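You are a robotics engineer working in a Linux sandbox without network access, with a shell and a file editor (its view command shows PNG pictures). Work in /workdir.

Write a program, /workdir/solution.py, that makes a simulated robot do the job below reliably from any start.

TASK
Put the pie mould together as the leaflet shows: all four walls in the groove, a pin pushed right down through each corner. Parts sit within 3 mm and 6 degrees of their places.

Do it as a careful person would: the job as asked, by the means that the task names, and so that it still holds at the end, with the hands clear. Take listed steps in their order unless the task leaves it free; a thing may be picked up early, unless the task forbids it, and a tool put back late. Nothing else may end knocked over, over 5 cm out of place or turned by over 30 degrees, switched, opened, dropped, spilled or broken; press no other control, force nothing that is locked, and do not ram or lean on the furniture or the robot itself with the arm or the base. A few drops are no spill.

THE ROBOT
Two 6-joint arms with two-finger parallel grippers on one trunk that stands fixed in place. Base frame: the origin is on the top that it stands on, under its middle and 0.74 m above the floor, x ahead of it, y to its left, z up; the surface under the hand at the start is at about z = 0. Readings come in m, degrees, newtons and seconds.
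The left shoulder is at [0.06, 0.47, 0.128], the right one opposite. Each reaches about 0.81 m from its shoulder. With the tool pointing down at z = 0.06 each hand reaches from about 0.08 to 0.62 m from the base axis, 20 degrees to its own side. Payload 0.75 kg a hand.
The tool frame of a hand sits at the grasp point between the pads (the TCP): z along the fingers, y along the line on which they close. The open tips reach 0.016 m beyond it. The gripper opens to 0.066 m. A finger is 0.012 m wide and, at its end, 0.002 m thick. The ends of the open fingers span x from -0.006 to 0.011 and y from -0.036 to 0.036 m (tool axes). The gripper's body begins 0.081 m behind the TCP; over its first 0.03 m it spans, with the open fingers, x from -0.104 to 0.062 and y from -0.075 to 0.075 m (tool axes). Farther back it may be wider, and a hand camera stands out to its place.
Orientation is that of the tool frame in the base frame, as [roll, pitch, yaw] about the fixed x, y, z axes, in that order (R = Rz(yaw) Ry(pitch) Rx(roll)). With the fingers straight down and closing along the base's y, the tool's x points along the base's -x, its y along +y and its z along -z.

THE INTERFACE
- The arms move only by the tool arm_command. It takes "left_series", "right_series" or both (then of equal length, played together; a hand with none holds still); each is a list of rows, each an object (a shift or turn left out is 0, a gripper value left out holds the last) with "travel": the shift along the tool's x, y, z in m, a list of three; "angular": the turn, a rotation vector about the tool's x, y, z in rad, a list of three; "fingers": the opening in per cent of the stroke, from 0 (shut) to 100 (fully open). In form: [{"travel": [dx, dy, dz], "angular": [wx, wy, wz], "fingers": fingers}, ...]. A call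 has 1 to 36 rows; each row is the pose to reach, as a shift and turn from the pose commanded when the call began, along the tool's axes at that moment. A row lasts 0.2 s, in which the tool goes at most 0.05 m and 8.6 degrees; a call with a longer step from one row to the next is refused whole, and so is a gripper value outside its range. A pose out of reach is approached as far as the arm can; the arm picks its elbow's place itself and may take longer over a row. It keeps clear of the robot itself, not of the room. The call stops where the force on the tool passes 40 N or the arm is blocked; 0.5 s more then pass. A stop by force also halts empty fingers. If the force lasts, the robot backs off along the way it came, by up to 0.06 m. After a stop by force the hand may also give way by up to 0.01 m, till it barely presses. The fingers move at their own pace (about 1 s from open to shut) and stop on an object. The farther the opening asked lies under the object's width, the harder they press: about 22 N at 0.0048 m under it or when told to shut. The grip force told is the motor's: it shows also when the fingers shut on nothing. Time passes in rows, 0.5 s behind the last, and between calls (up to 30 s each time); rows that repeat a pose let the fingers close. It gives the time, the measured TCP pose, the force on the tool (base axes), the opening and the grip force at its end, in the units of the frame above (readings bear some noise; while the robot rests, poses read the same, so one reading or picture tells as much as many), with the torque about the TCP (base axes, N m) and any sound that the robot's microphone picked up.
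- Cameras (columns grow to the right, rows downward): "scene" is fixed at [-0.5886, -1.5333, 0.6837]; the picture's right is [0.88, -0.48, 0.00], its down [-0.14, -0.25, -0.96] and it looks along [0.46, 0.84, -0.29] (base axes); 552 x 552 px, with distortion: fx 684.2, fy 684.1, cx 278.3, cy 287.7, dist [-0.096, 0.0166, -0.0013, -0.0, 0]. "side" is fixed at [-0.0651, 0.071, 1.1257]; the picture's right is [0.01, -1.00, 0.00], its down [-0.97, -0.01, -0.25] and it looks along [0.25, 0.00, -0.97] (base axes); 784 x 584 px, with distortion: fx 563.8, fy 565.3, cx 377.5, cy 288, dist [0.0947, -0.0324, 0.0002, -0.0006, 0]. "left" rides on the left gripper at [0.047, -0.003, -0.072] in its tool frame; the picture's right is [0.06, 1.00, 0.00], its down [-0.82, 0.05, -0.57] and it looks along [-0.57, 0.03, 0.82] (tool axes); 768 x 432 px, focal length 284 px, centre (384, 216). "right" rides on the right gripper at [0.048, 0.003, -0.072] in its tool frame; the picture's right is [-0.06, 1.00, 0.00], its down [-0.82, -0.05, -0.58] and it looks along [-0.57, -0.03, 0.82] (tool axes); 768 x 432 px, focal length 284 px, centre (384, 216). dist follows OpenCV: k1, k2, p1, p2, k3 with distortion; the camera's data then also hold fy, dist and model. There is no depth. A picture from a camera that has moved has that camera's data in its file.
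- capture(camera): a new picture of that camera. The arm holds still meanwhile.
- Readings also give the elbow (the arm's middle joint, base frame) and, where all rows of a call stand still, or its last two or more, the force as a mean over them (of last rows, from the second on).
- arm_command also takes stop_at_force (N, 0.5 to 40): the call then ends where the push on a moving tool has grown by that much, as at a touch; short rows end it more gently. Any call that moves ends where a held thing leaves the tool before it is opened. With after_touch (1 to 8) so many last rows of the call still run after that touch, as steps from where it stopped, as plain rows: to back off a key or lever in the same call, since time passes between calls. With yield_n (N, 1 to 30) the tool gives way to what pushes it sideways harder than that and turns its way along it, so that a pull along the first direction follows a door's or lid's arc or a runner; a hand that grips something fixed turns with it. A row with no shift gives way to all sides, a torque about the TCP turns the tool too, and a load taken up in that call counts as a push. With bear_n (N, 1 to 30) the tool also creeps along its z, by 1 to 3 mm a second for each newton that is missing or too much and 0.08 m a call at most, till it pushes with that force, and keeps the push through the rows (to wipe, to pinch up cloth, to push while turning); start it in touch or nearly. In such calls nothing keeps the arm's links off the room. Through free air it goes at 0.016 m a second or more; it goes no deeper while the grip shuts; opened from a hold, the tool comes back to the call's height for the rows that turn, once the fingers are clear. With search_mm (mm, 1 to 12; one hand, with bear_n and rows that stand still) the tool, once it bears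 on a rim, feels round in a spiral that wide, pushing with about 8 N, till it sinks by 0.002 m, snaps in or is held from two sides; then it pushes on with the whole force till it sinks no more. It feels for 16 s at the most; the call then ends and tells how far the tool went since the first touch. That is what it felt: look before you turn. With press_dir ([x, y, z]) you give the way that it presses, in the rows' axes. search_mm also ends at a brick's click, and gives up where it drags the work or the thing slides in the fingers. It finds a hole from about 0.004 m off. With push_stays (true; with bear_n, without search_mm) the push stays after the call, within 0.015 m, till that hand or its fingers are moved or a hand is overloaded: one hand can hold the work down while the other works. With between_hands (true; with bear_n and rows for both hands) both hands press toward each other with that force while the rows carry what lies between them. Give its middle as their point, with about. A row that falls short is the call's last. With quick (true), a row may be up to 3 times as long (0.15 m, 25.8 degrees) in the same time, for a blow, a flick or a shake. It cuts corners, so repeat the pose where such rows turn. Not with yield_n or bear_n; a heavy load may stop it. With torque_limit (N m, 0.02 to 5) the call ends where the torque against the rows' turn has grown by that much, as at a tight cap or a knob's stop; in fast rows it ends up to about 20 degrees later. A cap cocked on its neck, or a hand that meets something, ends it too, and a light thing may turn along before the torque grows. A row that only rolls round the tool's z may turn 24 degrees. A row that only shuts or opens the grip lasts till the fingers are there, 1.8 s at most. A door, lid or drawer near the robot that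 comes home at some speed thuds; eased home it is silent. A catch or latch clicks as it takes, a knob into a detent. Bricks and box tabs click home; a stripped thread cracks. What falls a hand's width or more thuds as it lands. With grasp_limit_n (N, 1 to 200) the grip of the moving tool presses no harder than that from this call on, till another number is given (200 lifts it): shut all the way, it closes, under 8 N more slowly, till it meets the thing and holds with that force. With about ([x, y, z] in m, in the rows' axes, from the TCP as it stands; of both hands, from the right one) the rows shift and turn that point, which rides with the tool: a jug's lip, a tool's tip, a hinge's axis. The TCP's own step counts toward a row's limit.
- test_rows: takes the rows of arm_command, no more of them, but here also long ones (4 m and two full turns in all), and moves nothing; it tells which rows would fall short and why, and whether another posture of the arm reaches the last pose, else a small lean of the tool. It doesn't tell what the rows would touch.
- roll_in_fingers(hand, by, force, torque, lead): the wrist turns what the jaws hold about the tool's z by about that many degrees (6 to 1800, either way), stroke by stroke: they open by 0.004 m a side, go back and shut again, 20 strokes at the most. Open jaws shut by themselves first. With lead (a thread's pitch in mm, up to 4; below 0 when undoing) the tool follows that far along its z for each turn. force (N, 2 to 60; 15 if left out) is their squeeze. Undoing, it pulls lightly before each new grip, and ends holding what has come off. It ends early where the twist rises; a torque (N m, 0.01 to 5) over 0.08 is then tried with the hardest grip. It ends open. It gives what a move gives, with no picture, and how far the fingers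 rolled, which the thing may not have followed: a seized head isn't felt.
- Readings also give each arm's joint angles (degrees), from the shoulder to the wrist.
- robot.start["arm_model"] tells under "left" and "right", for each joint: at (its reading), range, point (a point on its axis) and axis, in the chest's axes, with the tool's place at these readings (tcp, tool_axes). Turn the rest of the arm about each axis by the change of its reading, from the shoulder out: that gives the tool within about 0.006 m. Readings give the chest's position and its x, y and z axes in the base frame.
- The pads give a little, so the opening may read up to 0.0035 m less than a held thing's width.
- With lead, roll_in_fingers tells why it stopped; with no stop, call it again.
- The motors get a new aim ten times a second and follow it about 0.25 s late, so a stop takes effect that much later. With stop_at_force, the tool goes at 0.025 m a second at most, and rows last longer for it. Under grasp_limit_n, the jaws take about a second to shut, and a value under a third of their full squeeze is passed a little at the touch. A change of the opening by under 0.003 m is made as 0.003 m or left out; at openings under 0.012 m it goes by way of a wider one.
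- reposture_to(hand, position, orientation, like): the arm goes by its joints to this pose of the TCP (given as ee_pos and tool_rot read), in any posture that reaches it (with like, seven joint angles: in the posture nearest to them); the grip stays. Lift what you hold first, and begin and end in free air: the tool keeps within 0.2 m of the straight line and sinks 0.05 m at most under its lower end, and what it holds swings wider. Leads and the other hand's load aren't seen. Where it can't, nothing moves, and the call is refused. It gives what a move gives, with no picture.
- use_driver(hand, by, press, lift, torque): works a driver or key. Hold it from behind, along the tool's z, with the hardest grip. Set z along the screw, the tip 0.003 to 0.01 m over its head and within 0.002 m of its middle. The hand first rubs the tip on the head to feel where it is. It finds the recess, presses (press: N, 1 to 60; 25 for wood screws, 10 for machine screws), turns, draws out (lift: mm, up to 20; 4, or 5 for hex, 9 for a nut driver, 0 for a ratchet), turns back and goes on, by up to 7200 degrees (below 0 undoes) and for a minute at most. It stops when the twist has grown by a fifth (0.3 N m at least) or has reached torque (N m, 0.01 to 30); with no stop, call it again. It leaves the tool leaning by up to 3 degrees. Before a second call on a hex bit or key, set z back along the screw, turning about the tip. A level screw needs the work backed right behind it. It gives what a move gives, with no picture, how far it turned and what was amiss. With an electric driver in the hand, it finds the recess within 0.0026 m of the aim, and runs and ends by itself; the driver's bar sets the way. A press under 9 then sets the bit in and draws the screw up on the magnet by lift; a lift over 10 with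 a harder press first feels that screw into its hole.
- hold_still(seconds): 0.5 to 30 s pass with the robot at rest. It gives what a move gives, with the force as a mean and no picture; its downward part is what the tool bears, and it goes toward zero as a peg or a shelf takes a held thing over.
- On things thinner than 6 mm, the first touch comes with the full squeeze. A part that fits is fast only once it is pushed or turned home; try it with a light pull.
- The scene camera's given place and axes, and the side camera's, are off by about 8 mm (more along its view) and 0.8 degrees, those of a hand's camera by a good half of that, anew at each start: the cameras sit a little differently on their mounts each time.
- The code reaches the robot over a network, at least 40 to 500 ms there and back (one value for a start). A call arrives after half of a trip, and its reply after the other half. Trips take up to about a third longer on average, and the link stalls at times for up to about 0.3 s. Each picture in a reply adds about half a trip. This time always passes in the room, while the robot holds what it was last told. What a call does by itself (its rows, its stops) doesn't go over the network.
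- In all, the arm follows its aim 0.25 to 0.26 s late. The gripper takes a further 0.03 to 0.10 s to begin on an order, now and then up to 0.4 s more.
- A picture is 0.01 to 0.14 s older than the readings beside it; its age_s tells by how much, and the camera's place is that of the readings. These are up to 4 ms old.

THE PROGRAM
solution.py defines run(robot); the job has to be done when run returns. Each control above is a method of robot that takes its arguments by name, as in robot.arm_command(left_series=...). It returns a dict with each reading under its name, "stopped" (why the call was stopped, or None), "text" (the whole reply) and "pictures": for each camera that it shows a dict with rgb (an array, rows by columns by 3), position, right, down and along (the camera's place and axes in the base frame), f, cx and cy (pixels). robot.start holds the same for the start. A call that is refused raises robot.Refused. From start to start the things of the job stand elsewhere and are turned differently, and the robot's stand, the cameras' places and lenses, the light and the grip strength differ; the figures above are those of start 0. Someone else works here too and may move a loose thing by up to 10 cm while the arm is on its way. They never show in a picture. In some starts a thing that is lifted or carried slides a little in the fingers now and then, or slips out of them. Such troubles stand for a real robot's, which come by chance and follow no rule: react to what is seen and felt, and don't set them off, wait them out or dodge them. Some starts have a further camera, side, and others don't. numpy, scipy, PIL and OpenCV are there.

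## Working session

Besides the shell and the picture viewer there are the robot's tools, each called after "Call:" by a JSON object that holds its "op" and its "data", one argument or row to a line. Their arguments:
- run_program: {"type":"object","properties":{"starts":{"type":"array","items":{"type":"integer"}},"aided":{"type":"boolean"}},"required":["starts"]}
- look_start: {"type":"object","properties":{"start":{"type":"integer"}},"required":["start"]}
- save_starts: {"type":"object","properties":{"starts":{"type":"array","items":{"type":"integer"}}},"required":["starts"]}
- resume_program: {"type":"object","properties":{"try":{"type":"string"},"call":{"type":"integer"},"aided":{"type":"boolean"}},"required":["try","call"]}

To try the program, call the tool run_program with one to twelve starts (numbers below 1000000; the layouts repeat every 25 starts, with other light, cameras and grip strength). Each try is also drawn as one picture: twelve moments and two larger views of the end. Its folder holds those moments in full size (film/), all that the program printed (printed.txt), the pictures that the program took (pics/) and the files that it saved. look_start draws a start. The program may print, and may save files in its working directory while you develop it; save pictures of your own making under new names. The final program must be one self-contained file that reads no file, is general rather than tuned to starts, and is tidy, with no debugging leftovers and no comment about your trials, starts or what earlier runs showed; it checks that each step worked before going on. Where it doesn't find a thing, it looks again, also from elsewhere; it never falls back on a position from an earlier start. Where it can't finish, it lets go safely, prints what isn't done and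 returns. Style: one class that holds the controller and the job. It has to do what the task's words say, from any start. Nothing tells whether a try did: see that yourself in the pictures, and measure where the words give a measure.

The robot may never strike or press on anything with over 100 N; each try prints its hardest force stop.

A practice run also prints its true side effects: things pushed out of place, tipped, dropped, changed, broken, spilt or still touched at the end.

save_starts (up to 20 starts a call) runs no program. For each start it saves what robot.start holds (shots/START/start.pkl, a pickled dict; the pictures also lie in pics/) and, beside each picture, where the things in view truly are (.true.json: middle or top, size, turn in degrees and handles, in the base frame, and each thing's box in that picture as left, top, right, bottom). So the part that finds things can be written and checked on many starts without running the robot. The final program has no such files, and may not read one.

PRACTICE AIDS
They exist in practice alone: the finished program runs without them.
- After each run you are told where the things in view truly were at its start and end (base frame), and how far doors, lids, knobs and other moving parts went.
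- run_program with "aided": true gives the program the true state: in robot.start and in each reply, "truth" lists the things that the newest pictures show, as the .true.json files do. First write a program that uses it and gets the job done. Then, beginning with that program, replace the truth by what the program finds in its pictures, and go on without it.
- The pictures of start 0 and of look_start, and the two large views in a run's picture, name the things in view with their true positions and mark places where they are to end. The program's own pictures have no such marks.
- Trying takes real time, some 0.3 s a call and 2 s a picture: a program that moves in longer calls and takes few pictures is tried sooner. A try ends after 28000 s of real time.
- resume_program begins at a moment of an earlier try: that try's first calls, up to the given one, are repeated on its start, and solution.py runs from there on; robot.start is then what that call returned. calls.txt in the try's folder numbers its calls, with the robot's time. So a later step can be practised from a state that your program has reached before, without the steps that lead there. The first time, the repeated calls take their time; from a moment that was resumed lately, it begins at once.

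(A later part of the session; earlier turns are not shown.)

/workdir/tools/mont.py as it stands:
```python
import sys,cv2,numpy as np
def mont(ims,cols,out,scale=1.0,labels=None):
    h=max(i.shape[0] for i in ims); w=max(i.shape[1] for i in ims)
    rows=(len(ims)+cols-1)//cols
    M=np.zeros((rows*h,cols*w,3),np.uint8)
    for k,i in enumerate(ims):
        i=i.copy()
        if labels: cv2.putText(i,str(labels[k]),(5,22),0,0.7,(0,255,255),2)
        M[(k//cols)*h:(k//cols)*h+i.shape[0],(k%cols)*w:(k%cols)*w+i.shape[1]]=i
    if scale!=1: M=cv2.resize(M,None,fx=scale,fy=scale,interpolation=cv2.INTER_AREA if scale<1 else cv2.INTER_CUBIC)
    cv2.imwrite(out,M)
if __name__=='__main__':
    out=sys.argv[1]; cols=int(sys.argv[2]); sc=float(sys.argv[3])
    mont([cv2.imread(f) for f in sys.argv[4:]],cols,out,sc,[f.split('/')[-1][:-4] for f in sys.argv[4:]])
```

```bash
cd /workdir && python tools/summ.py 047 && tail -40 runs/047_start124/log.txt | cut -c1-220
```

```text
124 FAIL n8 ['corne[-93  36  58] yaw8 tilt0'] 1.3/8/1 slide 1 str 3 back 0 BAD 7 mis 4 halt 0 noent 0 leant 0 0.631 [seat_pin right pin 2 #336: pin 2 does not go down #357]
125 OK 1.3/1/0 slide 1 str 1 back 0 BAD 7 mis 1 halt 0 noent 0 leant 0 0.649 [draw right pin 2 pin block #271: pin 2 has slipped out of the fingers #275]
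126 OK 1.6/3/0 slide 1 str 4 back 1 BAD 9 mis 13 halt 2 noent 3 leant 0 0.699 put_back 435 [seat_pin right pin 1 #290: the mouth of the corner is not to be seen #316] [seat_pin right pin 1 #343: pin 1 does not go down #399] [seat_pin right pin 1 #452: pin 1 has missed the lower knuckle #478]
127 OK 1.9/1/1 slide 1 str 6 back 0 BAD 8 mis 10 halt 0 noent 0 leant 0 0.62 [seat_wall left long wall 2 #245: long wall 2 does not go down into the groove #276]
128 OK 1.5/2/0 slide 1 str 5 back 0 BAD 8 mis 7 halt 0 noent 0 leant 0 0.618
129 FAIL n8 ['long [ 1 38 44] yaw0 tilt3', 'corne[-91  39  58] yaw0 tilt3'] 2.3/2/3 slide 2 str 3 back 0 BAD 8 mis 1 halt 0 noent 0 leant 0 0.63 [slide_base left #12: the base has been moved #17]
130 OK 1.8/1/0 slide 1 str 5 back 0 BAD 8 mis 3 halt 0 noent 0 leant 0 0.607
131 OK 1.8/1/1 slide 1 str 2 back 0 BAD 9 mis 2 halt 0 noent 0 leant 0 0.607
132 OK 1.4/1/1 slide 1 str 5 back 0 BAD 6 mis 4 halt 0 noent 0 leant 0 0.618 [seat_wall right long wall 2 #187: the base is not where it was #209] [straighten short wall 2 #280: the base is not where it was #283]
133 OK 1.7/1/1 slide 1 str 5 back 0 BAD 4 mis 2 halt 0 noent 0 leant 0 0.62
  o140 r base m 0.73 n 157 |x| 0.4 d [-0.1 -0.2  0.   0.1 -0.1  0.1] 
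  o140 r pin 4 m 0.52 n 51 |x| 0.6 d [ 0.5 -0.2  1.2  0.1  0.3 -0. ] 
REL pin 4 [ 0.5 -0.2  1.1  0.   0.2 -0. ]
  o141 r mouth m 0.33 n 21 |x| 0.4 d [ 1.1 -1.3  0.   0.   0.   0. ] BAD
>> review pin 1 #469
    f r 13 err [ 0.8 -1.2 -5.2 -0.8 -0.1 -0.3] [-0.8 -3.7 -1.6] 0.025 z 0.164 e 70 
  search r base None
  o142 r base m 0.71 n 50 |x| 0.3 d [ 0.6 -0.2  0.  -0.1 -0.   0.1] 
    f r 4 err [ 0.3 -0.3  0.6 -0.   0.1  0.2] [0.5 0.7 0.3] 0.025 z 0.150 e 73 
  o143 r base m 0.68 n 53 |x| 0.4 d [-0.1  0.4  0.3 -0.1  0.1 -0.2] 
>> check_pin right pin 1 #473
  o144 r base m 0.71 n 51 |x| 0.3 d [-0.   0.1  0.1 -0.1  0.  -0.1] 
  o144 r pin 1 m 0.55 n 51 |x| 0.4 d [ 0.2 -0.3  0.2  0.1  0.2  1. ] 
REL pin 1 [ 0.2 -0.3  0.2  0.1  0.1  1. ]
  o145 r mouth m 0.40 n 23 |x| 0.4 d [ 1.3  0.6 -0.  -0.   0.  -0. ] BAD
>> review pin 2 #475
    f r 14 err [-0.4  2.8  4.1  1.  -0.1 -0.2] [0.8 3.6 1.1] 0.025 z 0.172 e 104 
  search r base merit 0.96 m 0.50 n 611 at [162. -54.] 88
  o146 r base m 0.73 n 163 |x| 0.5 d [ 0.2  0.7 -0.2 -0.1 -0.2 -0. ] 
    f r 6 err [ 0.4 -0.8 -1.3 -0.   0.2  0.2] [-1.9  0.4  1. ] 0.025 z 0.146 e 107 
  o147 r base m 0.74 n 159 |x| 0.4 d [ 0.1  0.1 -0.1  0.  -0.1  0. ] 
>> check_pin right pin 2 #479
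  o148 r base m 0.75 n 157 |x| 0.4 d [ 0.3 -0.   0.   0.  -0.1 -0. ] 
  o148 r pin 2 m 0.56 n 51 |x| 0.7 d [ 0.5 -0.3  0.7  0.3  0.2  1.6] 
REL pin 2 [ 0.5 -0.3  0.7  0.3  0.2  1.6]
  o149 r mouth m 0.41 n 20 |x| 0.4 d [ 1.6 -0.2  0.  -0.   0.   0. ] BAD
>> review pin 3 #481
    f r 13 err [ 1.9 -1.6 -3.8 -0.8  0.  -0.2] [-0.5 -3.5 -0.6] 0.025 z 0.166 e 78 
  search r base None
  o150 r base m 0.62 n 28 |x| 0.4 d [-0.6  0.3  0.   0.1  0.2 -0.3] 
    f r 5 err [ 0.5 -1.1  0.1 -0.1 -0.2  0.3] [ 0.1 -0.2  0.7] 0.025 z 0.149 e 81 
  o151 r base m 0.65 n 30 |x| 0.2 d [ 0.2 -0.   0.   0.   0.1  0.1] 
>> check_pin right pin 3 #485
  o152 r base m 0.64 n 30 |x| 0.3 d [ 0.2 -0.2 -0.   0.   0.1  0. ] 
  o152 r pin 3 m 0.48 n 50 |x| 0.5 d [-0.2 -0.   0.4  0.1 -0.1 -2.3] 
REL pin 3 [-0.1 -0.   0.4  0.1 -0.  -2.3]
  o153 r mouth m 0.33 n 23 |x| 0.2 d [0.8 0.1 0.1 0.  0.  0. ] BAD
    f r 34 err [ 1.   2.  -0.9  1.6 -1.1  0.5] [ 1.4 -1.4  1.3] 0.025 z 0.300 e 102 
truth  [('mould', [0.165, -0.053, 0.007], -93.0, 0), ('short', [0.17, 0.039, 0.044], 177.0, 0), ('long ', [0.128, -0.05, 0.044], -93.0, 0), ('short', [0.16, -0.145, 0.044], 177.0, 0), ('long ', [0.202, -0.055, 0.044], -9
ELBOW 0.631
```

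```bash
cd /workdir && cat tools/summ.py | head -50; grep -n "pin 2" runs/047_start124/log.txt | tail -32 | cut -c1-200; grep "^truth" runs/047_start124/log.txt | tail -1
```

```text
import sys,glob,re,math
import numpy as np
def check(T):
    b=[t for t in T if t[0]=='mould']
    if not b: return 'no base'
    c,a=np.array(b[0][1]),math.radians(b[0][2]); R=np.array([[math.cos(a),math.sin(a),0],[-math.sin(a),math.cos(a),0],[0,0,1]]); out={}; bad=[]
    for n,p,y,t in T:
        nom={'short':(92,0,44),'long ':(0,37,44),'corne':(92,37,58)}.get(n)
        if nom:
            q=R@(np.array(p)-c*(1,1,0))*1000; e=np.linalg.norm(np.abs(q)-nom); dy=abs((y-b[0][2]-(90 if n=='short' else 0)+90)%180-90)
            out.setdefault(n,[]).append((e,dy,t))
            if e>2.9 or dy>5 or t>2: bad.append(f'{n}{q.round().astype(int)} yaw{dy:.0f} tilt{t}')
    n=sum(map(len,out.values())); m=np.max(sum(out.values(),[]),0)
    return ('OK' if not bad and n==8 else f'FAIL n{n} {bad[:3]}')+f' {m[0]:.1f}/{m[1]:.0f}/{m[2]:.0f}'
if __name__=='__main__':
  for d in sorted(glob.glob(f'/workdir/runs/{sys.argv[1]}*'),key=lambda d:int(d.split('start')[1])):
    L=open(d+'/log.txt').read().split('\n'); step=''; ev=[]
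    for l in L:
        if l.startswith('>>'): step=l[3:]
        if l.startswith('!!'): ev.append(f'[{step}: {l[11:]}]')
    c=lambda k:sum(l.startswith('>> '+k) for l in L); k=lambda k:sum(k in l for l in L)
    T=[l for l in L if l.startswith('truth')][-1]; T=eval(T[T.index('['):]) if '[' in T else []
    print(d.split('start')[1],check(T),'slide',c('slide_base'),'str',c('straighten'),'back',c('put_back'),'BAD',k('BAD'),'mis',k('MISHAP'),'halt',k('HALT'),'noent',k('ENTER False'),'leant',k('LEANT'),*[l[6:] for l in L if l.startswith('ELBOW')],*[e[:90] for e in ev[:5]])
555:>> fetch right pin 2 #324
559:  o86 r pin 2 m 0.68 n 56 |x| 0.9 d [ 0.2  0.1  0.  -1.4  1.   1.1] 
562:  o87 r pin 2 m 0.54 n 63 |x| 0.4 d [ 0.   0.1  0.   0.   0.  -0.2] 
565:  o88 r pin 2 m 0.54 n 76 |x| 0.5 d [-0.  -0.2 -0.  -0.2 -0.   0.2] 
569:>> draw right pin 2 pin block #332
573:  o89 r pin 2 m 0.59 n 52 |x| 0.4 d [-0.2 -0.1 -0.6 -0.  -0.  -0.2] 
575:>> seat_pin right pin 2 #336
579:  o90 r pin 2 m 0.62 n 65 |x| 0.7 d [ 0.1 -0.2  0.5 -0.1  0.1  0. ] 
580:REL pin 2 [ 25.4 -35.3 108.6  -0.1   0.4   0.8]
616:!! SETBACK pin 2 does not go down #357
630:>> seat_pin right pin 2 #364
635:  o101 r pin 2 m 0.64 n 70 |x| 1.5 d [-5.4 -0.9 -3.1 -0.6  3.   0.4] 
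636:REL pin 2 [ -1.8  33.3 106.9  -2.3   2.9   0. ]
672:>> check_pin right pin 2 #388
674:  o110 r pin 2 m 0.53 n 51 |x| 0.9 d [ 0.8 -0.3  0.7  0.4  0.4  1.2] 
675:REL pin 2 [ 0.8 -0.3  0.7  0.3  0.4  1.2]
801:>> review pin 2 #475
807:>> check_pin right pin 2 #479
809:  o148 r pin 2 m 0.56 n 51 |x| 0.7 d [ 0.5 -0.3  0.7  0.3  0.2  1.6] 
810:REL pin 2 [ 0.5 -0.3  0.7  0.3  0.2  1.6]
truth  [('mould', [0.165, -0.053, 0.007], -93.0, 0), ('short', [0.17, 0.039, 0.044], 177.0, 0), ('long ', [0.128, -0.05, 0.044], -93.0, 0), ('short', [0.16, -0.145, 0.044], 177.0, 0), ('long ', [0.202, -0.055, 0.044], -93.0, 0), ('corne', [0.123, -0.142, 0.058], -94.0, 1), ('corne', [0.206, 0.038, 0.058], -101.0, 0), ('corne', [0.197, -0.146, 0.058], -93.0, 0), ('corne', [0.133, 0.042, 0.058], -92.0, 0), ('narro', [0.184, -0.27, 0.015], -97.0, 0)]
```

```bash
cd /workdir && grep -n "ELBOW\|halt\|HALT" runs/047_start126/log.txt | cut -c1-250; awk '/>> put_back/{c++} c>=1' runs/047_start126/log.txt | grep -n "" | grep -A22 "put_back right #4[0-9][0-9]" | head -70 | cut -c1-200; grep "^truth" runs/047_start129/log.txt | tail -1
```

```text
507:HALT #295 None ['right hand out of reach, approached as far as the arm can: row 1 (row 1: the arm is stretched; short by 0.006 m and 1.0 degrees)']
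613:HALT #350 None ['right hand out of reach, approached as far as the arm can: row 1 (row 1: the arm is stretched; short by 0.003 m and 0.0 degrees)']
1145:ELBOW 0.699 put_back 435
1:>> put_back right #405
2:    f l 30 err [-4.6 -2.5  2.  -1.6 -0.3 -0.4] [ 1.9 -0.2  0.5] 0.066 z 0.303 e 101 
3:    f r 23 err [ 3.6 -1.4 -3.1 -2.9 -2.5 -0.6] [0.5 1.3 1. ] 0.0027 z 0.222 e 124 
4:  search r pin block merit 1.09 m 0.52 n 206 at [  87. -246.] 74
5:  o101 r pin block m 0.74 n 111 |x| 0.6 d [ 0.3 -0.8  0.6 -0.1  0.1 -0.1] 
6:  o101 r pin 1 m 0.57 n 69 |x| 0.5 d [-0.8  0.1 -0.2  0.1  1.  -0.2] 
7:    f r 8 err [ 1.3 -4.  -1.8 -0.6 -0.2  0.3] [-0.1  1.9  2.1] 0.0027 z 0.179 e 134 
8:    f r 3 err [-0.6 -0.4 -1.  -0.3  0.3 -0. ] [-0.3 -1.1 -0.8] 0.0027 z 0.180 e 134 
9:  o102 r pin block m 0.63 n 104 |x| 0.4 d [-0.3 -0.1  0.2  0.   0.1 -0.2] 
10:  o102 r pin 1 m 0.59 n 73 |x| 0.4 d [ 0.2  0.  -0.7 -0.   0.3 -0.2] 
11:    f r 6 err [-0.4  0.5  0.6 -0.3  0.1 -0.1] [-0.2 -0.2  0.6] 0.0027 z 0.150 e 139 
12:  o103 r pin block m 0.62 n 100 |x| 0.4 d [-0.  -0.5 -0.  -0.   0.1  0.1] 
13:  o103 r pin 1 m 0.50 n 70 |x| 0.6 d [ 0.2 -0.  -0.3 -0.   0.  -0.1] 
14:    f r 3 err [-0.5  0.3 -1.3  0.1 -0.2  0.3] [0.9 0.7 1.1] 0.0027 z 0.149 e 139 
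15:    f r 3 err [-0.5 -0.9 -0.7 -0.2  0.2  0.3] [0.4 1.1 0.6] 0.0027 z 0.148 e 139 
16:    f r 3 err [ 0.   1.2 -0.9  0.2 -0.1 -0.8] [ 0.9 -0.3  0.6] 0.0027 z 0.148 e 140 
17:    f r 3 err [-0.2  0.5  0.2  0.2  0.1  0.1] [0.1 1.3 0.4] 0.0027 z 0.148 e 140 
18:   trim [-0.2  0.6 -0.4 -0.2 -0.2  0.1]
19:    f r 8 err [ 1.   2.7  4.2  0.8 -0.   0. ] [-1.1  0.3 16.2] 0.0027 z 0.138 e 141 
20:    f r 10 err [ 3.  16.2 12.5  3.9 -0.5  0.3] [ 1.   0.2 26.7] 0.0029 z 0.133 e 143 
21:  o104 r pin block m 0.66 n 104 |x| 0.8 d [-0.3 -1.6 -0.1 -0.1 -0.1 -0.1] 
22:  MISHAP pin 1
23:  o104 r pin 1 m 0.58 n 70 |x| 2.8 d [-4.8 -3.6  5.  -2.3  2.1  0.4] 
truth  [('mould', [0.203, 0.077, 0.007], -81.0, 0), ('short', [0.218, -0.014, 0.044], -171.0, 0), ('long ', [0.241, 0.082, 0.044], 99.0, 3), ('short', [0.189, 0.167, 0.044], -171.0, 1), ('long ', [0.166, 0.071, 0.044], 99.0, 0), ('corne', [0.152, 0.161, 0.058], 98.0, 0), ('corne', [0.256, -0.009, 0.058], 101.0, 2), ('corne', [0.227, 0.173, 0.058], 99.0, 3), ('corne', [0.18, -0.019, 0.058], 99.0, 0), ('pin b', [0.245, 0.324, 0.018], 74.0, 0), ('narro', [0.059, 0.272, 0.015], 70.0, 0), ('wide ', [0.122, -0.222, 0.015], 89.0, 0)]
```

```bash
cd /workdir && sed -n 660,680p runs/047_start124/log.txt | cut -c1-200; cat tools/crop.py; cd tools; python crop.py 047_start124 560 200 980 620 3 1.0 110 144 148
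```

```text
  o107 r short wall 2 m 0.69 n 86 |x| 0.3 d [-0.1  0.   0.1  0.1  0.1 -0.1] 
REL short wall 2 [-0.6  0.   0.   0.1  0.  -0. ]
    f r 10 err [ 2.   0.4  0.4 -0.1  0.  -0.2] [0.2 0.6 1.1] 0.0029 z 0.144 e 109 
  o108 r base m 0.72 n 96 |x| 0.4 d [ 0.   0.1 -0.2 -0.  -0.   0. ] 
  o108 r short wall 2 m 0.65 n 86 |x| 0.4 d [ 0.1  0.1  0.2  0.3 -0.  -0. ] 
REL short wall 2 [-0.5  0.   0.   0.3 -0.  -0. ]
    f r 18 err [ 1.8  0.8  6.   0.2 -0.3 -0.2] [-1.1 -5.1 14.7] 0.0029 z 0.113 e 113 
  o109 r base m 0.75 n 92 |x| 0.5 d [ 0.3  0.3 -0.4 -0.  -0.   0.1] 
  o109 r short wall 2 m 0.62 n 68 |x| 0.8 d [ 0.4 -0.   0.1  0.6 -0.1 -0.1] 
REL short wall 2 [-0.1 -0.   0.   0.6 -0.  -0.1]
   grip r (0.016,) 0.0158 [-1.7  0.1  0.7]
    f r 8 err [ 1.6  1.  -0.7  0.  -0.1 -0.4] [-0.6 -0.6 -1.8] 0.0158 z 0.147 e 109 
>> check_pin right pin 2 #388
  o110 r base m 0.71 n 136 |x| 0.4 d [ 0.1 -0.4  0.1 -0.1 -0.2 -0. ] 
  o110 r pin 2 m 0.53 n 51 |x| 0.9 d [ 0.8 -0.3  0.7  0.4  0.4  1.2] 
REL pin 2 [ 0.8 -0.3  0.7  0.3  0.4  1.2]
  o111 r mouth m 0.37 n 23 |x| 0.4 d [ 1.6 -0.1  0.  -0.   0.   0. ] BAD
>> fetch right pin 3 #390
    f r 13 err [ 2.4 -1.  -1.1 -0.3 -0.4 -0.3] [0.9 3.1 1.4] 0.0247 z 0.191 e 115 
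  search r pin block merit 1.04 m 0.45 n 239 at [  23. -140.] 114
  o112 r pin block m 0.80 n 106 |x| 0.9 d [-0.5 -0.9  1.  -0.1  0.   0. ] 
import sys,cv2,glob
from mont import mont
# crop.py RUN x0 y0 x1 y1 cols scale n...   (coordinates of the 2x overlays)
run=glob.glob(f'/workdir/runs/{sys.argv[1]}*')[0]; x0,y0,x1,y1,cols=map(int,sys.argv[2:7]); ns=sys.argv[8:]
mont([cv2.imread(f'{run}/o{int(n):03d}.jpg')[y0:y1,x0:x1] for n in ns],cols,'/workdir/view/a.png',float(sys.argv[7]),ns)
```

```bash
cd /workdir && cat src/b_shapes.py src/c_vision.py
```

```text
# ---------------------------------------------------------------- the parts, in millimetres

CORNER_X, CORNER_Y = 92.0, 37.0
GROOVE_FLOOR, BASE_TOP = 4.0, 14.0
WALL_HEIGHT, KNUCKLE_JOINT, KNUCKLE_RADIUS, MOUTH_RADIUS = 80.0, 45.0, 5.5, 4.25
RACK_TOP, RACK_SLOT = 12.0, 30.0
BLOCK_TOP, BLOCK_FLOOR, BLOCK_HOLES = 36.0, 6.0, (-67.5, -22.5, 22.5, 67.5)
PIN_POINT, PIN_SHAFT, PIN_EYE, EYE_RADIUS = 5.5, 78.0, 92.0, 12.0

# What an edge looks like from its inner side: less red than the table, lighter, darker, yellower, or just different.
SOLID, LIGHT, DARK, BRASS, ANY = range(5)
CHANNELS = np.array([(-0.6, 1.3, 0, 0), (0, 0.5, 0.5, 0), (-0.5, -0.3, -0.2, 0), (0.3, 0.6, -1.2, 0.5)], np.float32)


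def edge(start, end, inward, kind, weight=1.0, step=3.0):
    """Samples of a straight edge, as rows of point, tangent, inward direction, kind and weight."""
    start, end = np.array(start, float), np.array(end, float)
    count = max(1, round(norm(end - start) / step))
    points = start + np.outer((np.arange(count) + 0.5) / count, end - start)
    rest = np.r_[(end - start) / norm(end - start), inward, kind, weight]
    return np.c_[points * MM, np.tile(rest, (count, 1))]


def circle(centre, radius, kind, weight=1.0, count=14):
    angle = np.arange(count) * 2 * math.pi / count
    out = np.c_[np.cos(angle), np.sin(angle), 0 * angle]
    return np.c_[(centre + radius * out) * MM, np.cross(Z, out), -out, np.tile((kind, weight), (count, 1))]


def oblong(half_x, half_y, z, kind, weight=1.0, gap=0.0, centre=(0, 0), step=3.0):
    """The four edges of a level rectangle, stopping short of the corners by gap."""
    mid = np.r_[centre, z]
    return np.vstack([edge(mid + s * a * u - (b - gap) * v, mid + s * a * u + (b - gap) * v, -s * u, kind, weight, step)
                      for a, b, u, v in ((half_x, half_y, X, Y), (half_y, half_x, Y, X)) for s in (1, -1)])


def shape(bounds, edges=(), boxes=(), blocks=(), rods=(), eye=False, lean=frame()):
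    """A box round it all; fixed edges; boxes that hide things; blocks, rods and a pin's eye, which show their outline."""
    boxes = np.array([*boxes, *blocks], float).reshape(-1, 2, 3) * MM
    return SimpleNamespace(edges=np.vstack([np.zeros((0, 11)), *edges]), blocks=blocks, rods=rods, eye=eye, boxes=boxes,
                           bounds=bounds and np.array(bounds) * MM, lean=lean)


def base_shape():
    x, y, z = CORNER_X, CORNER_Y, BASE_TOP
    edges = [oblong(106, 51, GROOVE_FLOOR, SOLID), oblong(x - 3.9, y - 3.9, z, ANY, 0.6, 6),
             oblong(x + 8.2, y + 8.2, z, ANY, 0.3, 14, step=4)]
    for sx in (1, -1):
        for sy in (1, -1):
            edges.append(circle((sx * x, sy * y, z), MOUTH_RADIUS, DARK))
    return shape(((-106, -51, 0), (106, 51, z)), edges, [((-x - 8, -y - 8, 0), (x + 8, y + 8, z - 0.3))])


def wall_shape(half, low, high):
    """A wall standing on the middle of its lower edge, with a knuckle from low to high at each end."""
    end, top = half - 6.5, WALL_HEIGHT
    edges, rods, boxes = [], [], [((-end, -1.3, 0.3), (end, 1.3, top - 0.3))]
    for s in (1, -1):
        edges += [edge((-end, s * 1.5, top), (end - 3, s * 1.5, top), -s * Y, ANY, step=6),
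                  edge((3 - end, s * 1.5, top), (end, s * 1.5, top), -s * Y, LIGHT, step=6),
                  circle((s * half, 0, high), KNUCKLE_RADIUS, ANY, 0.8),
                  circle((s * half, 0, high), MOUTH_RADIUS, DARK, 1.2)]
        if high < top:
            edges.append(edge((s * end, -1.5, top), (s * end, 1.5, top), -s * X, ANY, 4.0, 1.5))
        bare = (high + 3, top) if high < top else (11, low - 3)
        edges.append(edge((s * end, 0, bare[0]), (s * end, 0, bare[1]), -s * X, ANY, 0.15))
        rods.append((s * half, low, high, KNUCKLE_RADIUS, ANY, 0.3))
        boxes.append(((s * half - 4.2, -4.2, low), (s * half + 4.2, 4.2, high - 0.3)))
    edges.append(edge((2 - end, 0, 0), (end - 2, 0, 0), Z, ANY, 0.3))
    return shape(((-half - 5, -4, 0), (half + 5, 4, top)), edges, boxes, rods=rods)


def rack_shape(half, rail):
    rails = [((-rail, y + a, RACK_TOP), (rail, y + b, 28.5)) for y in (RACK_SLOT, -RACK_SLOT) for a, b in ((-9, -2), (2, 9))]
    return shape(((-half, -60, 0), (half, 60, 28.5)), boxes=rails, blocks=[((-half, -60, 0), (half, 60, RACK_TOP))])


def block_shape():
    holes = [oblong(3.2, 3.2, BLOCK_TOP, DARK, 1.5, 0.6, (x, 0), 2.5) for x in BLOCK_HOLES]
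    body = ((-90, -30, 0), (90, 30, BLOCK_TOP))
    return shape(body, holes, blocks=[body])


def pin_shape():
    """A pin standing on its point, its eye in the x-z plane."""
    boxes = [((-1.3, -1.3, 8), (1.3, 1.3, PIN_SHAFT)), ((-3.7, -3.7, PIN_SHAFT + 0.3), (3.7, 3.7, PIN_SHAFT + 2.5)),
             ((-11, -1.2, PIN_EYE - 4), (-9, 1.2, PIN_EYE + 4)), ((9, -1.2, PIN_EYE - 4), (11, 1.2, PIN_EYE + 4))]
    return shape(((-12, -4, 0), (12, 4, PIN_EYE + EYE_RADIUS)), [circle((0, 0, PIN_SHAFT + 1.5), 5.0, BRASS, 0.6, 12)], boxes,
                 rods=[(0, PIN_POINT, PIN_SHAFT, 1.75, BRASS, 1.0)], eye=True)


def leaflet_shape():
    """The leaning board of the leaflet, over the middle of its footprint."""
    lean, rim = frame((0, -0.008, 0.133), turn(X * 62 * DEG)), oblong(210, 148.5, 0, LIGHT, step=6)
    rim[:, :9] = np.c_[carry(lean, rim[:, :3]), rim[:, 3:6] @ lean[:3, :3].T, rim[:, 6:9] @ lean[:3, :3].T]
    return shape(((-210, -148.5, -4), (210, 148.5, 0)), [rim], lean=lean)


def finger_shape():
    """The outline of the fully open fingers as the hand's own camera sees it, in the tool frame."""
    lines = (((7.4, 33.05, 14.7), (-0.6, 33.05, 14.8), Y, 2.5, 1.0), ((-2.9, 33.5, 10.2), (-19.7, 38.05, -37.5), Y, 1.0, 2.5),
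             ((9.0, 36.0, 12.6), (16.35, 50.5, -22.7), -X, 1.0, 2.0))
    return shape(None, [edge(np.multiply(a, side), np.multiply(b, side), inward * side, DARK, weight, step)
                  for a, b, inward, weight, step in lines for side in ((1, 1, 1), (1, -1, 1))])


SHAPES = {'fingers': finger_shape(), 'base': base_shape(), 'narrow rack': rack_shape(43, 28.3), 'wide rack': rack_shape(95, 80),
          'pin block': block_shape(), 'short wall': wall_shape(CORNER_Y, 10.5, KNUCKLE_JOINT),
          'long wall': wall_shape(CORNER_X, KNUCKLE_JOINT + 0.5, WALL_HEIGHT), 'pin': pin_shape(),
          'leaflet': leaflet_shape(),
          'mouth': shape(None, [circle(0 * Z, KNUCKLE_RADIUS, ANY, 0.7, 24), circle(0 * Z, MOUTH_RADIUS, DARK, 1.2, 24)])}


def cap(centre, way, eye, weight):
    """The half circle in which a brass rod that runs that way is seen to end."""
    side = np.cross(way, eye - centre)
    ahead = np.cross(eye - centre, side)
    angle = np.radians([-60, -30, 0, 30, 60])[:, None]
    out = np.cos(angle) * ahead / norm(ahead) + np.sin(angle) * side / norm(side)
    tangent = np.cross(out, eye - centre) / norm(eye - centre)
    return np.c_[(centre + 2 * out) * MM, tangent, -out, np.tile((BRASS, weight), (5, 1))]


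def outline(model, eye):
    """All edge samples of a shape for a camera at eye, given in the shape's frame."""
    rows, eye = [model.edges], eye / MM
    for corners in np.array(model.blocks, float).reshape(-1, 2, 3):
        facing = np.array([eye < corners[0], eye > corners[1]])
        for axis in range(3):
            a, b = (axis + 1) % 3, (axis + 2) % 3
            for i in (0, 1):
                for j in (0, 1):
                    if facing[i, a] != facing[j, b]:
                        ends = corners.copy()
                        ends[:, a], ends[:, b] = corners[i, a], corners[j, b]
                        rows.append(edge(*ends, corners.mean(0) - ends.mean(0), SOLID))
    for x, low, high, radius, kind, weight in model.rods:
        toward = (eye - x * X) * (1, 1, 0)
        side = np.cross(Z, toward) / max(norm(toward), 1e-6)
        for s in (1, -1):
            foot = x * X + s * radius * side
            rows.append(edge(foot + low * Z, foot + high * Z, -s * side, kind, weight))
    if model.eye:
        angle = np.radians(np.arange(-55, 236, 12))
        out = np.c_[np.cos(angle), 0 * angle, np.sin(angle)]
        core, tangent = PIN_EYE * Z + (EYE_RADIUS - 2) * out, np.cross(Y, out)
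        side = np.cross(tangent, eye - core)
        side /= norm(side, axis=1)[:, None]
        for s in (1, -1):
            rows.append(np.c_[(core + 2 * s * side) * MM, tangent, -s * side, np.tile((BRASS, 0.7), (len(core), 1))])
        rows.append(cap(PIN_POINT * Z, -Z, eye, 3.0))
        span = eye[[0, 2]] - (0, PIN_EYE)
        if abs(eye[1]) < 0.2 * norm(span):
            angle = math.atan2(span[1], span[0]) + math.copysign(math.acos(min(1, (EYE_RADIUS - 2) / norm(span))), span[0])
            out = np.array([math.cos(angle), 0, math.sin(angle)])
            rows.append(cap(PIN_EYE * Z + (EYE_RADIUS - 2) * out, out, eye, 3.0))
    return np.vstack(rows)


# ---------------------------------------------------------------- fitting shapes to pictures

EDGE_TRUST = 1.5


def make_view(picture):
    """A picture made ready for measuring: undistorted, with a plane for yellowness, the dark arms and fingers masked."""
    rgb, f = np.ascontiguousarray(picture['rgb'][..., :3], np.uint8), picture['f']
    focal, centre = np.array([f, picture.get('fy', f)]), np.array([picture['cx'], picture['cy']]) - 0.5
    if picture.get('dist') is not None:
        matrix = np.array([[focal[0], 0, centre[0]], [0, focal[1], centre[1]], [0, 0, 1]])
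        rgb = cv2.undistort(rgb, matrix, np.array(picture['dist'], float))
    image = cv2.GaussianBlur(rgb.astype(np.float32), (0, 0), 0.6)
    peak = image.max(2)
    dark = (peak < 0.33 * np.percentile(peak, 80)).astype(np.uint8)
    _, patch, sizes, _ = cv2.connectedComponentsWithStats(cv2.morphologyEx(dark, cv2.MORPH_OPEN, np.ones((13, 13), np.uint8)))
    bulk = ((sizes[patch, cv2.CC_STAT_AREA] > 2500) & (patch > 0)).astype(np.uint8)
    dark &= cv2.dilate(bulk, np.ones((21, 21), np.uint8))
    image = np.dstack([image, 70 * np.log((image[..., 1] + 14) / (image[..., 2] + 14))])
    dark &= 1 - cv2.dilate((image[..., 3] > 95).astype(np.uint8), np.ones((11, 11), np.uint8))
    axes = Rotation.from_matrix(np.array([picture['right'], picture['down'], picture['along']], float).T).as_matrix()
    return SimpleNamespace(image=image, focal=focal, centre=centre, pose=frame(picture['position'], axes), maps=None,
                           blocked=cv2.dilate(dark, np.ones((5, 5), np.uint8)))


def pixels(view, points):
    return points[..., :2] / np.maximum(points[..., 2:], 1e-3) * view.focal + view.centre


def rays(view, uv):
    uv = np.asarray(uv, float)
    return np.concatenate([(uv - view.centre) / view.focal, np.ones(uv.shape[:-1] + (1,))], -1)


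def sample(image, uv):
    uv = uv.astype(np.float32)
    return cv2.remap(image, uv[..., 0], uv[..., 1], cv2.INTER_LINEAR, borderMode=cv2.BORDER_REPLICATE)


def in_sight(view, uv, margin=3):
    height, width = view.blocked.shape
    inside = ((uv > margin) & (uv < (width - 1 - margin, height - 1 - margin))).all(-1)
    at = np.clip(np.rint(uv), 0, (width - 1, height - 1)).astype(int)
    return inside & (view.blocked[at[..., 1], at[..., 0]] == 0)


def hidden(points, scene):
    """Which points (camera frame) lie behind a box of the scene, a list of (name, pose in the camera frame)."""
    result = np.zeros(len(points), bool)
    for name, pose in scene:
        boxes, back = SHAPES[name].boxes, inv(pose)
        way = points @ back[:3, :3].T + 1e-12
        reach = (boxes[None] - back[:3, 3]) / way[:, None, None]
        enter, leave = reach.min(2).max(2), reach.max(2).min(2)
        result |= ((enter < leave) & (leave > 0) & (enter < 1 - 0.7 * MM / norm(points, axis=1)[:, None])).any(1)
    return result


def samples_of(view, pose, members, others):
    """The unhidden edge samples of members, a list of (name, pose within pose), and how they move with pose."""
    placed = [(name, pose @ within) for name, within in members]
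    rows = []
    for name, at in placed:
        row = outline(SHAPES[name], inv(at)[:3, 3])
        rows.append(np.c_[carry(at, row[:, :3]), row[:, 3:6] @ at[:3, :3].T, row[:, 6:9] @ at[:3, :3].T, row[:, 9:]])
    rows = np.vstack(rows)
    rows = rows[(rows[:, 2] > 0.02) & (np.abs(pixels(view, rows[:, :3]) - view.centre) < view.centre + 40).all(1)]
    rows = rows[~hidden(rows[:, :3], placed + others)]
    points = rows[:, :3]
    lens = (np.eye(3)[:2] - (points[:, :2] / points[:, 2:])[..., None] * Z) * view.focal[:, None] / points[:, 2:, None]
    along, inward = np.einsum('nkc,nc->nk', lens, rows[:, 3:6]), np.einsum('nkc,nc->nk', lens, rows[:, 6:9])
    length = norm(along, axis=1) + 1e-9
    normal = along[:, ::-1] * (1, -1) / length[:, None]
    normal *= np.where((normal * inward).sum(1) < 0, -1, 1)[:, None]
    shift = lens @ pose[:3, :3]
    return SimpleNamespace(uv=pixels(view, points), normal=normal, kind=rows[:, 9].astype(int),
                           weight=rows[:, 10] * np.clip(length * MM, 0.1, 1.0),
                           slope=np.concatenate([shift, np.cross(carry(inv(pose), points)[:, None], shift)], 2))


def contrast(step, kind):
    """How much a colour step across an edge (samples, places, planes) looks like that kind of edge."""
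    signed = np.einsum('npc,nc->np', step, CHANNELS[np.minimum(kind, BRASS)])
    return np.where((kind == ANY)[:, None], norm(step[..., :3], axis=2) * 0.6, signed)


def find_edges(view, found, reach):
    """For each sample the offset along its normal to the likeliest edge, and that edge's clearness from 0 to 1."""
    if not len(found.uv):
        return np.zeros(0), np.zeros(0)
    places = np.arange(-reach - 1.5, reach + 1.51, 0.5)
    line = found.uv[:, None] + places[None, :, None] * found.normal[:, None]
    along = found.normal[:, None, ::-1] * (1, -1)
    profile = (sample(view.image, line - along) + sample(view.image, line) + sample(view.image, line + along)) / 3
    response, places = contrast(profile[:, 2:] - profile[:, :-2], found.kind), places[1:-1]
    before, middle, after = response[:, :-2], response[:, 1:-1], response[:, 2:]
    clear = np.where((middle >= before) & (middle > after) & in_sight(view, line[:, 2:-2]),
                     np.clip((middle - 2) / (np.abs(middle) + 6), 0, 1), 0)
    best = (clear * np.exp(-(places[1:-1] / reach) ** 2)).argmax(1)
    a, b, c = (values[np.arange(len(best)), best] for values in (before, middle, after))
    offset = places[1:-1][best] + 0.5 * np.clip(0.5 * (a - c) / np.minimum(a - 2 * b + c, -1e-6), -0.5, 0.5)
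    return offset, clear[np.arange(len(best)), best]


def edge_maps(view):
    """Half-size maps of how near each kind of edge lies, for 12 directions and three degrees of blur."""
    if view.maps is None:
        free = (1 - view.blocked).astype(np.float32)
        slopes = [[cv2.Sobel(view.image @ channel, -1, dx, 1 - dx, scale=1 / 8) * free for dx in (1, 0)]
                  for channel in CHANNELS]
        maps = np.array([[cv2.dilate(gx * math.cos(a) + gy * math.sin(a), np.ones((2, 2), np.uint8), anchor=(0, 0))[::2, ::2]
                          for a in np.arange(12) * math.pi / 6] for gx, gy in slopes])
        maps = np.clip((maps - 2) / (np.abs(maps) + 8), 0, 1)
        either = maps[:BRASS].max(0)
        maps = np.array([*maps, np.maximum(either, np.roll(either, 6, 0))])
        maps = (maps * 255).astype(np.uint8).reshape(60, *maps.shape[2:])
        view.maps = [np.array([np.maximum(cv2.blur(cv2.dilate(m, np.ones((size, size), np.uint8)), (size, size)),
                                          view.blocked[::2, ::2] * 70) for m in maps]) for size in (5, 3, 1)]
    return view.maps


def rough_guesses(view, found, root, count):
    """The best few distinct motions, in units of the prior, from a random search over it."""
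    random = np.random.default_rng(0)
    pick = random.random(len(found.uv)) * len(found.uv) < 260
    slope, weight = found.slope[pick] @ root, found.weight[pick]
    flat = slope.reshape(-1, 6)
    layer = found.kind[pick] * 12 + np.rint(np.arctan2(*found.normal[pick].T[::-1]) * 6 / math.pi).astype(int) % 12
    power, modes = np.linalg.eigh(flat.T @ flat / len(flat))
    swarm = random.normal(size=(5000, 6))
    swarm[0] = 0
    for blur, jitter in ((0, 4.0), (0, 2.5), (1, 1.5), (1, 1.0), (2, 0.0)):
        maps = edge_maps(view)[blur]
        limit = np.array(maps.shape[:0:-1]) - 1
        at = np.clip(np.rint((found.uv[pick] + np.tensordot(swarm, slope, (1, 2))) / 2 - 0.25), 0, limit).astype(np.int32)
        inside = ((at > 0) & (at < limit)).all(2)
        score = np.where(inside, maps[layer, at[..., 1], at[..., 0]], 70) @ weight / 255 - 0.7 * (swarm ** 2).sum(1)
        swarm = swarm[np.argsort(-score)[:80]]
        if jitter:
            step = np.minimum(jitter / np.sqrt(np.maximum(power, 1e-9)), 0.5)
            swarm = np.r_[swarm, np.repeat(swarm, 20, 0) + (random.normal(size=(1600, 6)) * step) @ modes.T * 0.7]
    chosen = []
    for guess in swarm:
        if len(chosen) < count and all(np.sqrt(np.mean((flat @ (guess - other)) ** 2)) > 1.5 for other in chosen):
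            chosen.append(guess)
    return chosen


def polish(view, pose, members, others, root, x, reaches):
    """Robust least squares on the distances between sampled and seen edges."""
    for reach in reaches:
        found = samples_of(view, pose @ motion(root @ x), members, others)
        offset, clear = find_edges(view, found, reach)
        rows, step = np.einsum('nkp,nk->np', found.slope, found.normal) @ root, 0 * x
        for _ in range(6):
            trust = clear * found.weight / (1 + ((offset - rows @ step) / (0.3 * reach)) ** 2) * EDGE_TRUST / reach
            firmness = rows.T @ (rows * trust[:, None]) + np.eye(6)
            step = np.linalg.solve(firmness, rows.T @ (trust * offset) - x)
        x = x + step
    visible = found.weight * in_sight(view, found.uv)
    seen = visible.sum()
    match = (visible * clear * np.exp(-((offset - rows @ step) / 1.1) ** 2)).sum() / max(seen, 1e-6)
    return SimpleNamespace(x=x, pose=pose @ motion(root @ x), cover=root @ inv(firmness) @ root.T, seen=seen, match=match,
                           score=(match - 0.25) * seen - 1.5 * x @ x)


def fit(view, pose, members, others, cover):
    """Where a rigid group lies that is expected at pose (camera frame), give or take a motion of covariance cover."""
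    root = np.linalg.cholesky(cover + 1e-12 * np.eye(6))
    found = samples_of(view, pose, members, others)
    starts = [np.zeros(6)] + (rough_guesses(view, found, root, 3) if len(found.uv) else [])
    best = max((polish(view, pose, members, others, root, x, (4, 3, 2)) for x in starts), key=lambda result: result.score)
    return polish(view, pose, members, others, root, best.x, (2, 1.5, 1.5))


def pin_swing(view, pose):
    """The turn about its eye that takes a pin's point to where the shaft is seen to end; None if that is unclear.

    The shaft mirrors its surroundings, so it is told only by differing from the plain ground on both its sides."""
    def swing(angle):
        return frame(PIN_EYE * MM * Z) @ frame(rotation=turn(Y * angle)) @ frame(-PIN_EYE * MM * Z)

    point, collar = pixels(view, carry(pose, np.outer((PIN_POINT, PIN_SHAFT), Z) * MM))
    along, steps = (point - collar) / norm(point - collar), np.arange(-28.0, 37.0)
    strip = sample(view.image, point + steps[:, None, None] * along + np.arange(-6, 7)[:, None] * along[::-1] * (1, -1))
    strip = cv2.blur(np.dstack([42 * np.log(strip[..., :3].mean(2) + 14), strip[..., 3]]), (1, 3))
    sides = np.array([strip[:, :2].mean(1), strip[:, -2:].mean(1)])[:, :, None]
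    ridge = norm(strip[:, 4:9] - np.clip(strip[:, 4:9], sides.min(0), sides.max(0)), axis=2).mean(1)
    evidence = np.log(np.clip(ridge / 3.5, 1 / math.e, math.e)).cumsum()
    end = evidence.argmax()
    if evidence[end] - evidence[np.clip((end - 8, end + 8), 0, len(steps) - 1)].max() < 3.5:
        return None
    rate = (pixels(view, carry(pose @ swing(DEG), PIN_POINT * MM * Z)) - point) @ along / DEG
    return swing((steps[end] - 4.5) / rate)


def threaded(view, mouth):
    """Whether brass crosses the rim of a mouth on the hand's side only: a pin that stands in front of it crosses both."""
    rim = pixels(view, carry(mouth, circle(0 * Z, (KNUCKLE_RADIUS + MOUTH_RADIUS) / 2, ANY, count=48)[:, :3]))
    yellow = sample(view.image, rim[None])[0, :, 3]
    yellow = np.min([np.roll(yellow, step) for step in (-1, 0, 1)], 0) - np.median(yellow)
    upper = rim[:, 1] < rim[:, 1].mean()
    return yellow[upper].max() < min(19, yellow[~upper].max() - 6)


# ---------------------------------------------------------------- searching the table

def colour_map(view, wooden):
    """From -1 to 1: how much each pixel looks like wood (or else like steel or paper) rather than the red table."""
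    logs = np.log(cv2.blur(view.image, (3, 3))[..., :3] + 8)
    thing = np.clip((logs[..., 1] - logs[..., 0] + 0.5) / 0.12, -1, 1)
    warmth = logs[..., 0] - logs[..., 2]
    hue = np.clip((warmth - 0.3 if wooden else 0.44 - warmth) / 0.12, -1, 1)
    return np.minimum(thing, 0.45 + 0.55 * hue) * (1 - view.blocked)


def likely_places(view, camera, model, cells, yaws, count):
    """The level poses, best first with their scores, at which a shape's colour fills its outline and ends there."""
    (_, _, low), (half_x, half_y, high) = SHAPES[model].bounds
    z = max((low + high) / 2, high - 0.02)
    inside = np.array([(a * (half_x - 0.01), b * (half_y - 0.01), z) for a in np.linspace(-1, 1, 7) for b in (-1, -0.33, 0.33, 1)])
    ring = oblong(half_x / MM + 16, half_y / MM + 16, z / MM, 0, step=(half_x + half_y) / MM / 7)[:, :3]
    points = carry(SHAPES[model].lean, np.vstack([inside, ring]))
    weights = np.r_[np.full(len(inside), 0.55 / len(inside)), np.full(len(ring), -0.45 / len(ring))]
    colours, back = colour_map(view, model not in ('base', 'leaflet')), inv(camera)
    centres, scores = carry(back, cells).astype(np.float32), []
    for yaw in yaws:
        uv = pixels(view, centres[:, None] + (points @ (back[:3, :3] @ turn(Z * yaw)).T).astype(np.float32)).astype(np.float32)
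        scores.append(cv2.remap(colours, uv[..., 0], uv[..., 1], cv2.INTER_NEAREST) @ weights)
    scores, places = np.array(scores), []
    for _ in range(count):
        i, j = np.unravel_index(scores.argmax(), scores.shape)
        places.append((level(*cells[j], yaws[i]), scores[i, j]))
        scores[np.ix_(np.abs(wrap(yaws - yaws[i], math.pi)) < 25 * DEG, norm(cells - cells[j], axis=1) < 0.03)] = -1
    return places
```

View /workdir/view/a.png

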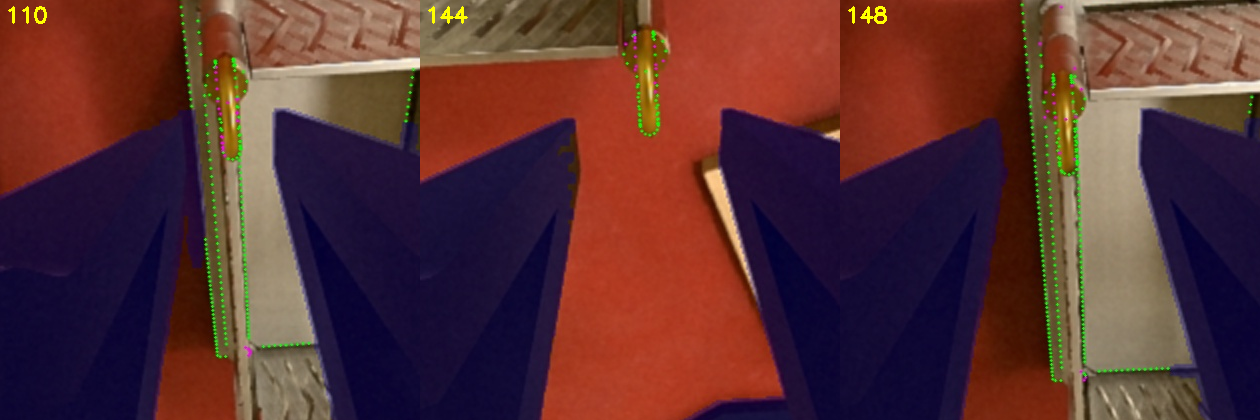

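```bash
cd /workdir && grep -n "pin 3" runs/047_start124/log.txt | tail -12 | cut -c1-200; grep -n -A8 "check_pin right pin 3" runs/047_start124/log.txt | head -12 | cut -c1-150; ls runs/047_start124/ | tail -12; grep -n "^truth" runs/047_start124/log.txt | cut -c1-100
```

```text
692:>> draw right pin 3 pin block #399
696:  o115 r pin 3 m 0.63 n 65 |x| 0.5 d [ 0.5 -0.9  0.1 -0.5 -0.2 -0. ] 
698:>> seat_pin right pin 3 #403
702:  o116 r pin 3 m 0.63 n 77 |x| 0.9 d [-0.8  0.2 -0.4 -0.   0.6  0. ] 
703:REL pin 3 [ 89.4  25.7 108.4   0.3   0.4  -0.2]
730:>> check_pin right pin 3 #429
732:  o125 r pin 3 m 0.45 n 51 |x| 0.2 d [ 0.1  0.  -0.   0.1  0.1  0.7] 
733:REL pin 3 [ 0.1  0.  -0.   0.1  0.   0.7]
812:>> review pin 3 #481
818:>> check_pin right pin 3 #485
820:  o152 r pin 3 m 0.48 n 50 |x| 0.5 d [-0.2 -0.   0.4  0.1 -0.1 -2.3] 
821:REL pin 3 [-0.1 -0.   0.4  0.1 -0.  -2.3]
730:>> check_pin right pin 3 #429
731-  o125 r base m 0.71 n 46 |x| 0.3 d [ 0.2  0.   0.   0.   0.1 -0.2] 
732-  o125 r pin 3 m 0.45 n 51 |x| 0.2 d [ 0.1  0.  -0.   0.1  0.1  0.7] 
733-REL pin 3 [ 0.1  0.  -0.   0.1  0.   0.7]
734-  o126 r mouth m 0.32 n 29 |x| 0.6 d [-2.4  0.9 -0.  -0.  -0.1 -0. ] BAD
735->> fetch right pin 4 #431
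736-    f r 17 err [ 0.1  1.6 -1.2  0.4 -0.2 -0.3] [-0.1  3.3  1.5] 0.025 z 0.192 e 107 
737-  search r pin block merit 1.04 m 0.63 n 125 at [  41. -184.] 114
738-  o127 r pin block m 0.81 n 64 |x| 0.5 d [-0.2 -0.6  0.7 -0.   0.1  0.1] 
--
818:>> check_pin right pin 3 #485
819-  o152 r base m 0.64 n 30 |x| 0.3 d [ 0.2 -0.2 -0.   0.   0.1  0. ] 
o145.jpg
o146.jpg
o147.jpg
o148.jpg
o149.jpg
o150.jpg
o151.jpg
o152.jpg
o153.jpg
pics
printed.txt
solution.py
617:truth  [('mould', [0.164, -0.054, 0.007], -93.0, 0), ('short', [0.169, 0.038, 0.044], 176.0, 0),
824:truth  [('mould', [0.165, -0.053, 0.007], -93.0, 0), ('short', [0.17, 0.039, 0.044], 177.0, 0), 
```

```bash
cd /workdir && ls runs/047_start124/pics | tail -8; cd tools; python - <<'E'
import cv2,glob
from mont import mont
run='/workdir/runs/047_start124'
P=sorted(glob.glob(run+'/pics/*right.png'))
ims=[cv2.imread(f'{run}/o{n:03d}.jpg')[160:420,680:880] for n in (125,150,151,152)]
ims+=[cv2.resize(cv2.imread(p),None,fx=2,fy=2,interpolation=cv2.INTER_CUBIC)[160:420,680:880] for p in P[-4:]]
mont(ims,4,'/workdir/view/a.png',1.6,['125','150','151','152']+[p[-13:-10] for p in P[-4:]])
E
```

```text
533_right.json
533_right.png
534_right.json
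534_right.png
535_right.json
535_right.png
538_side.json
538_side.png
```

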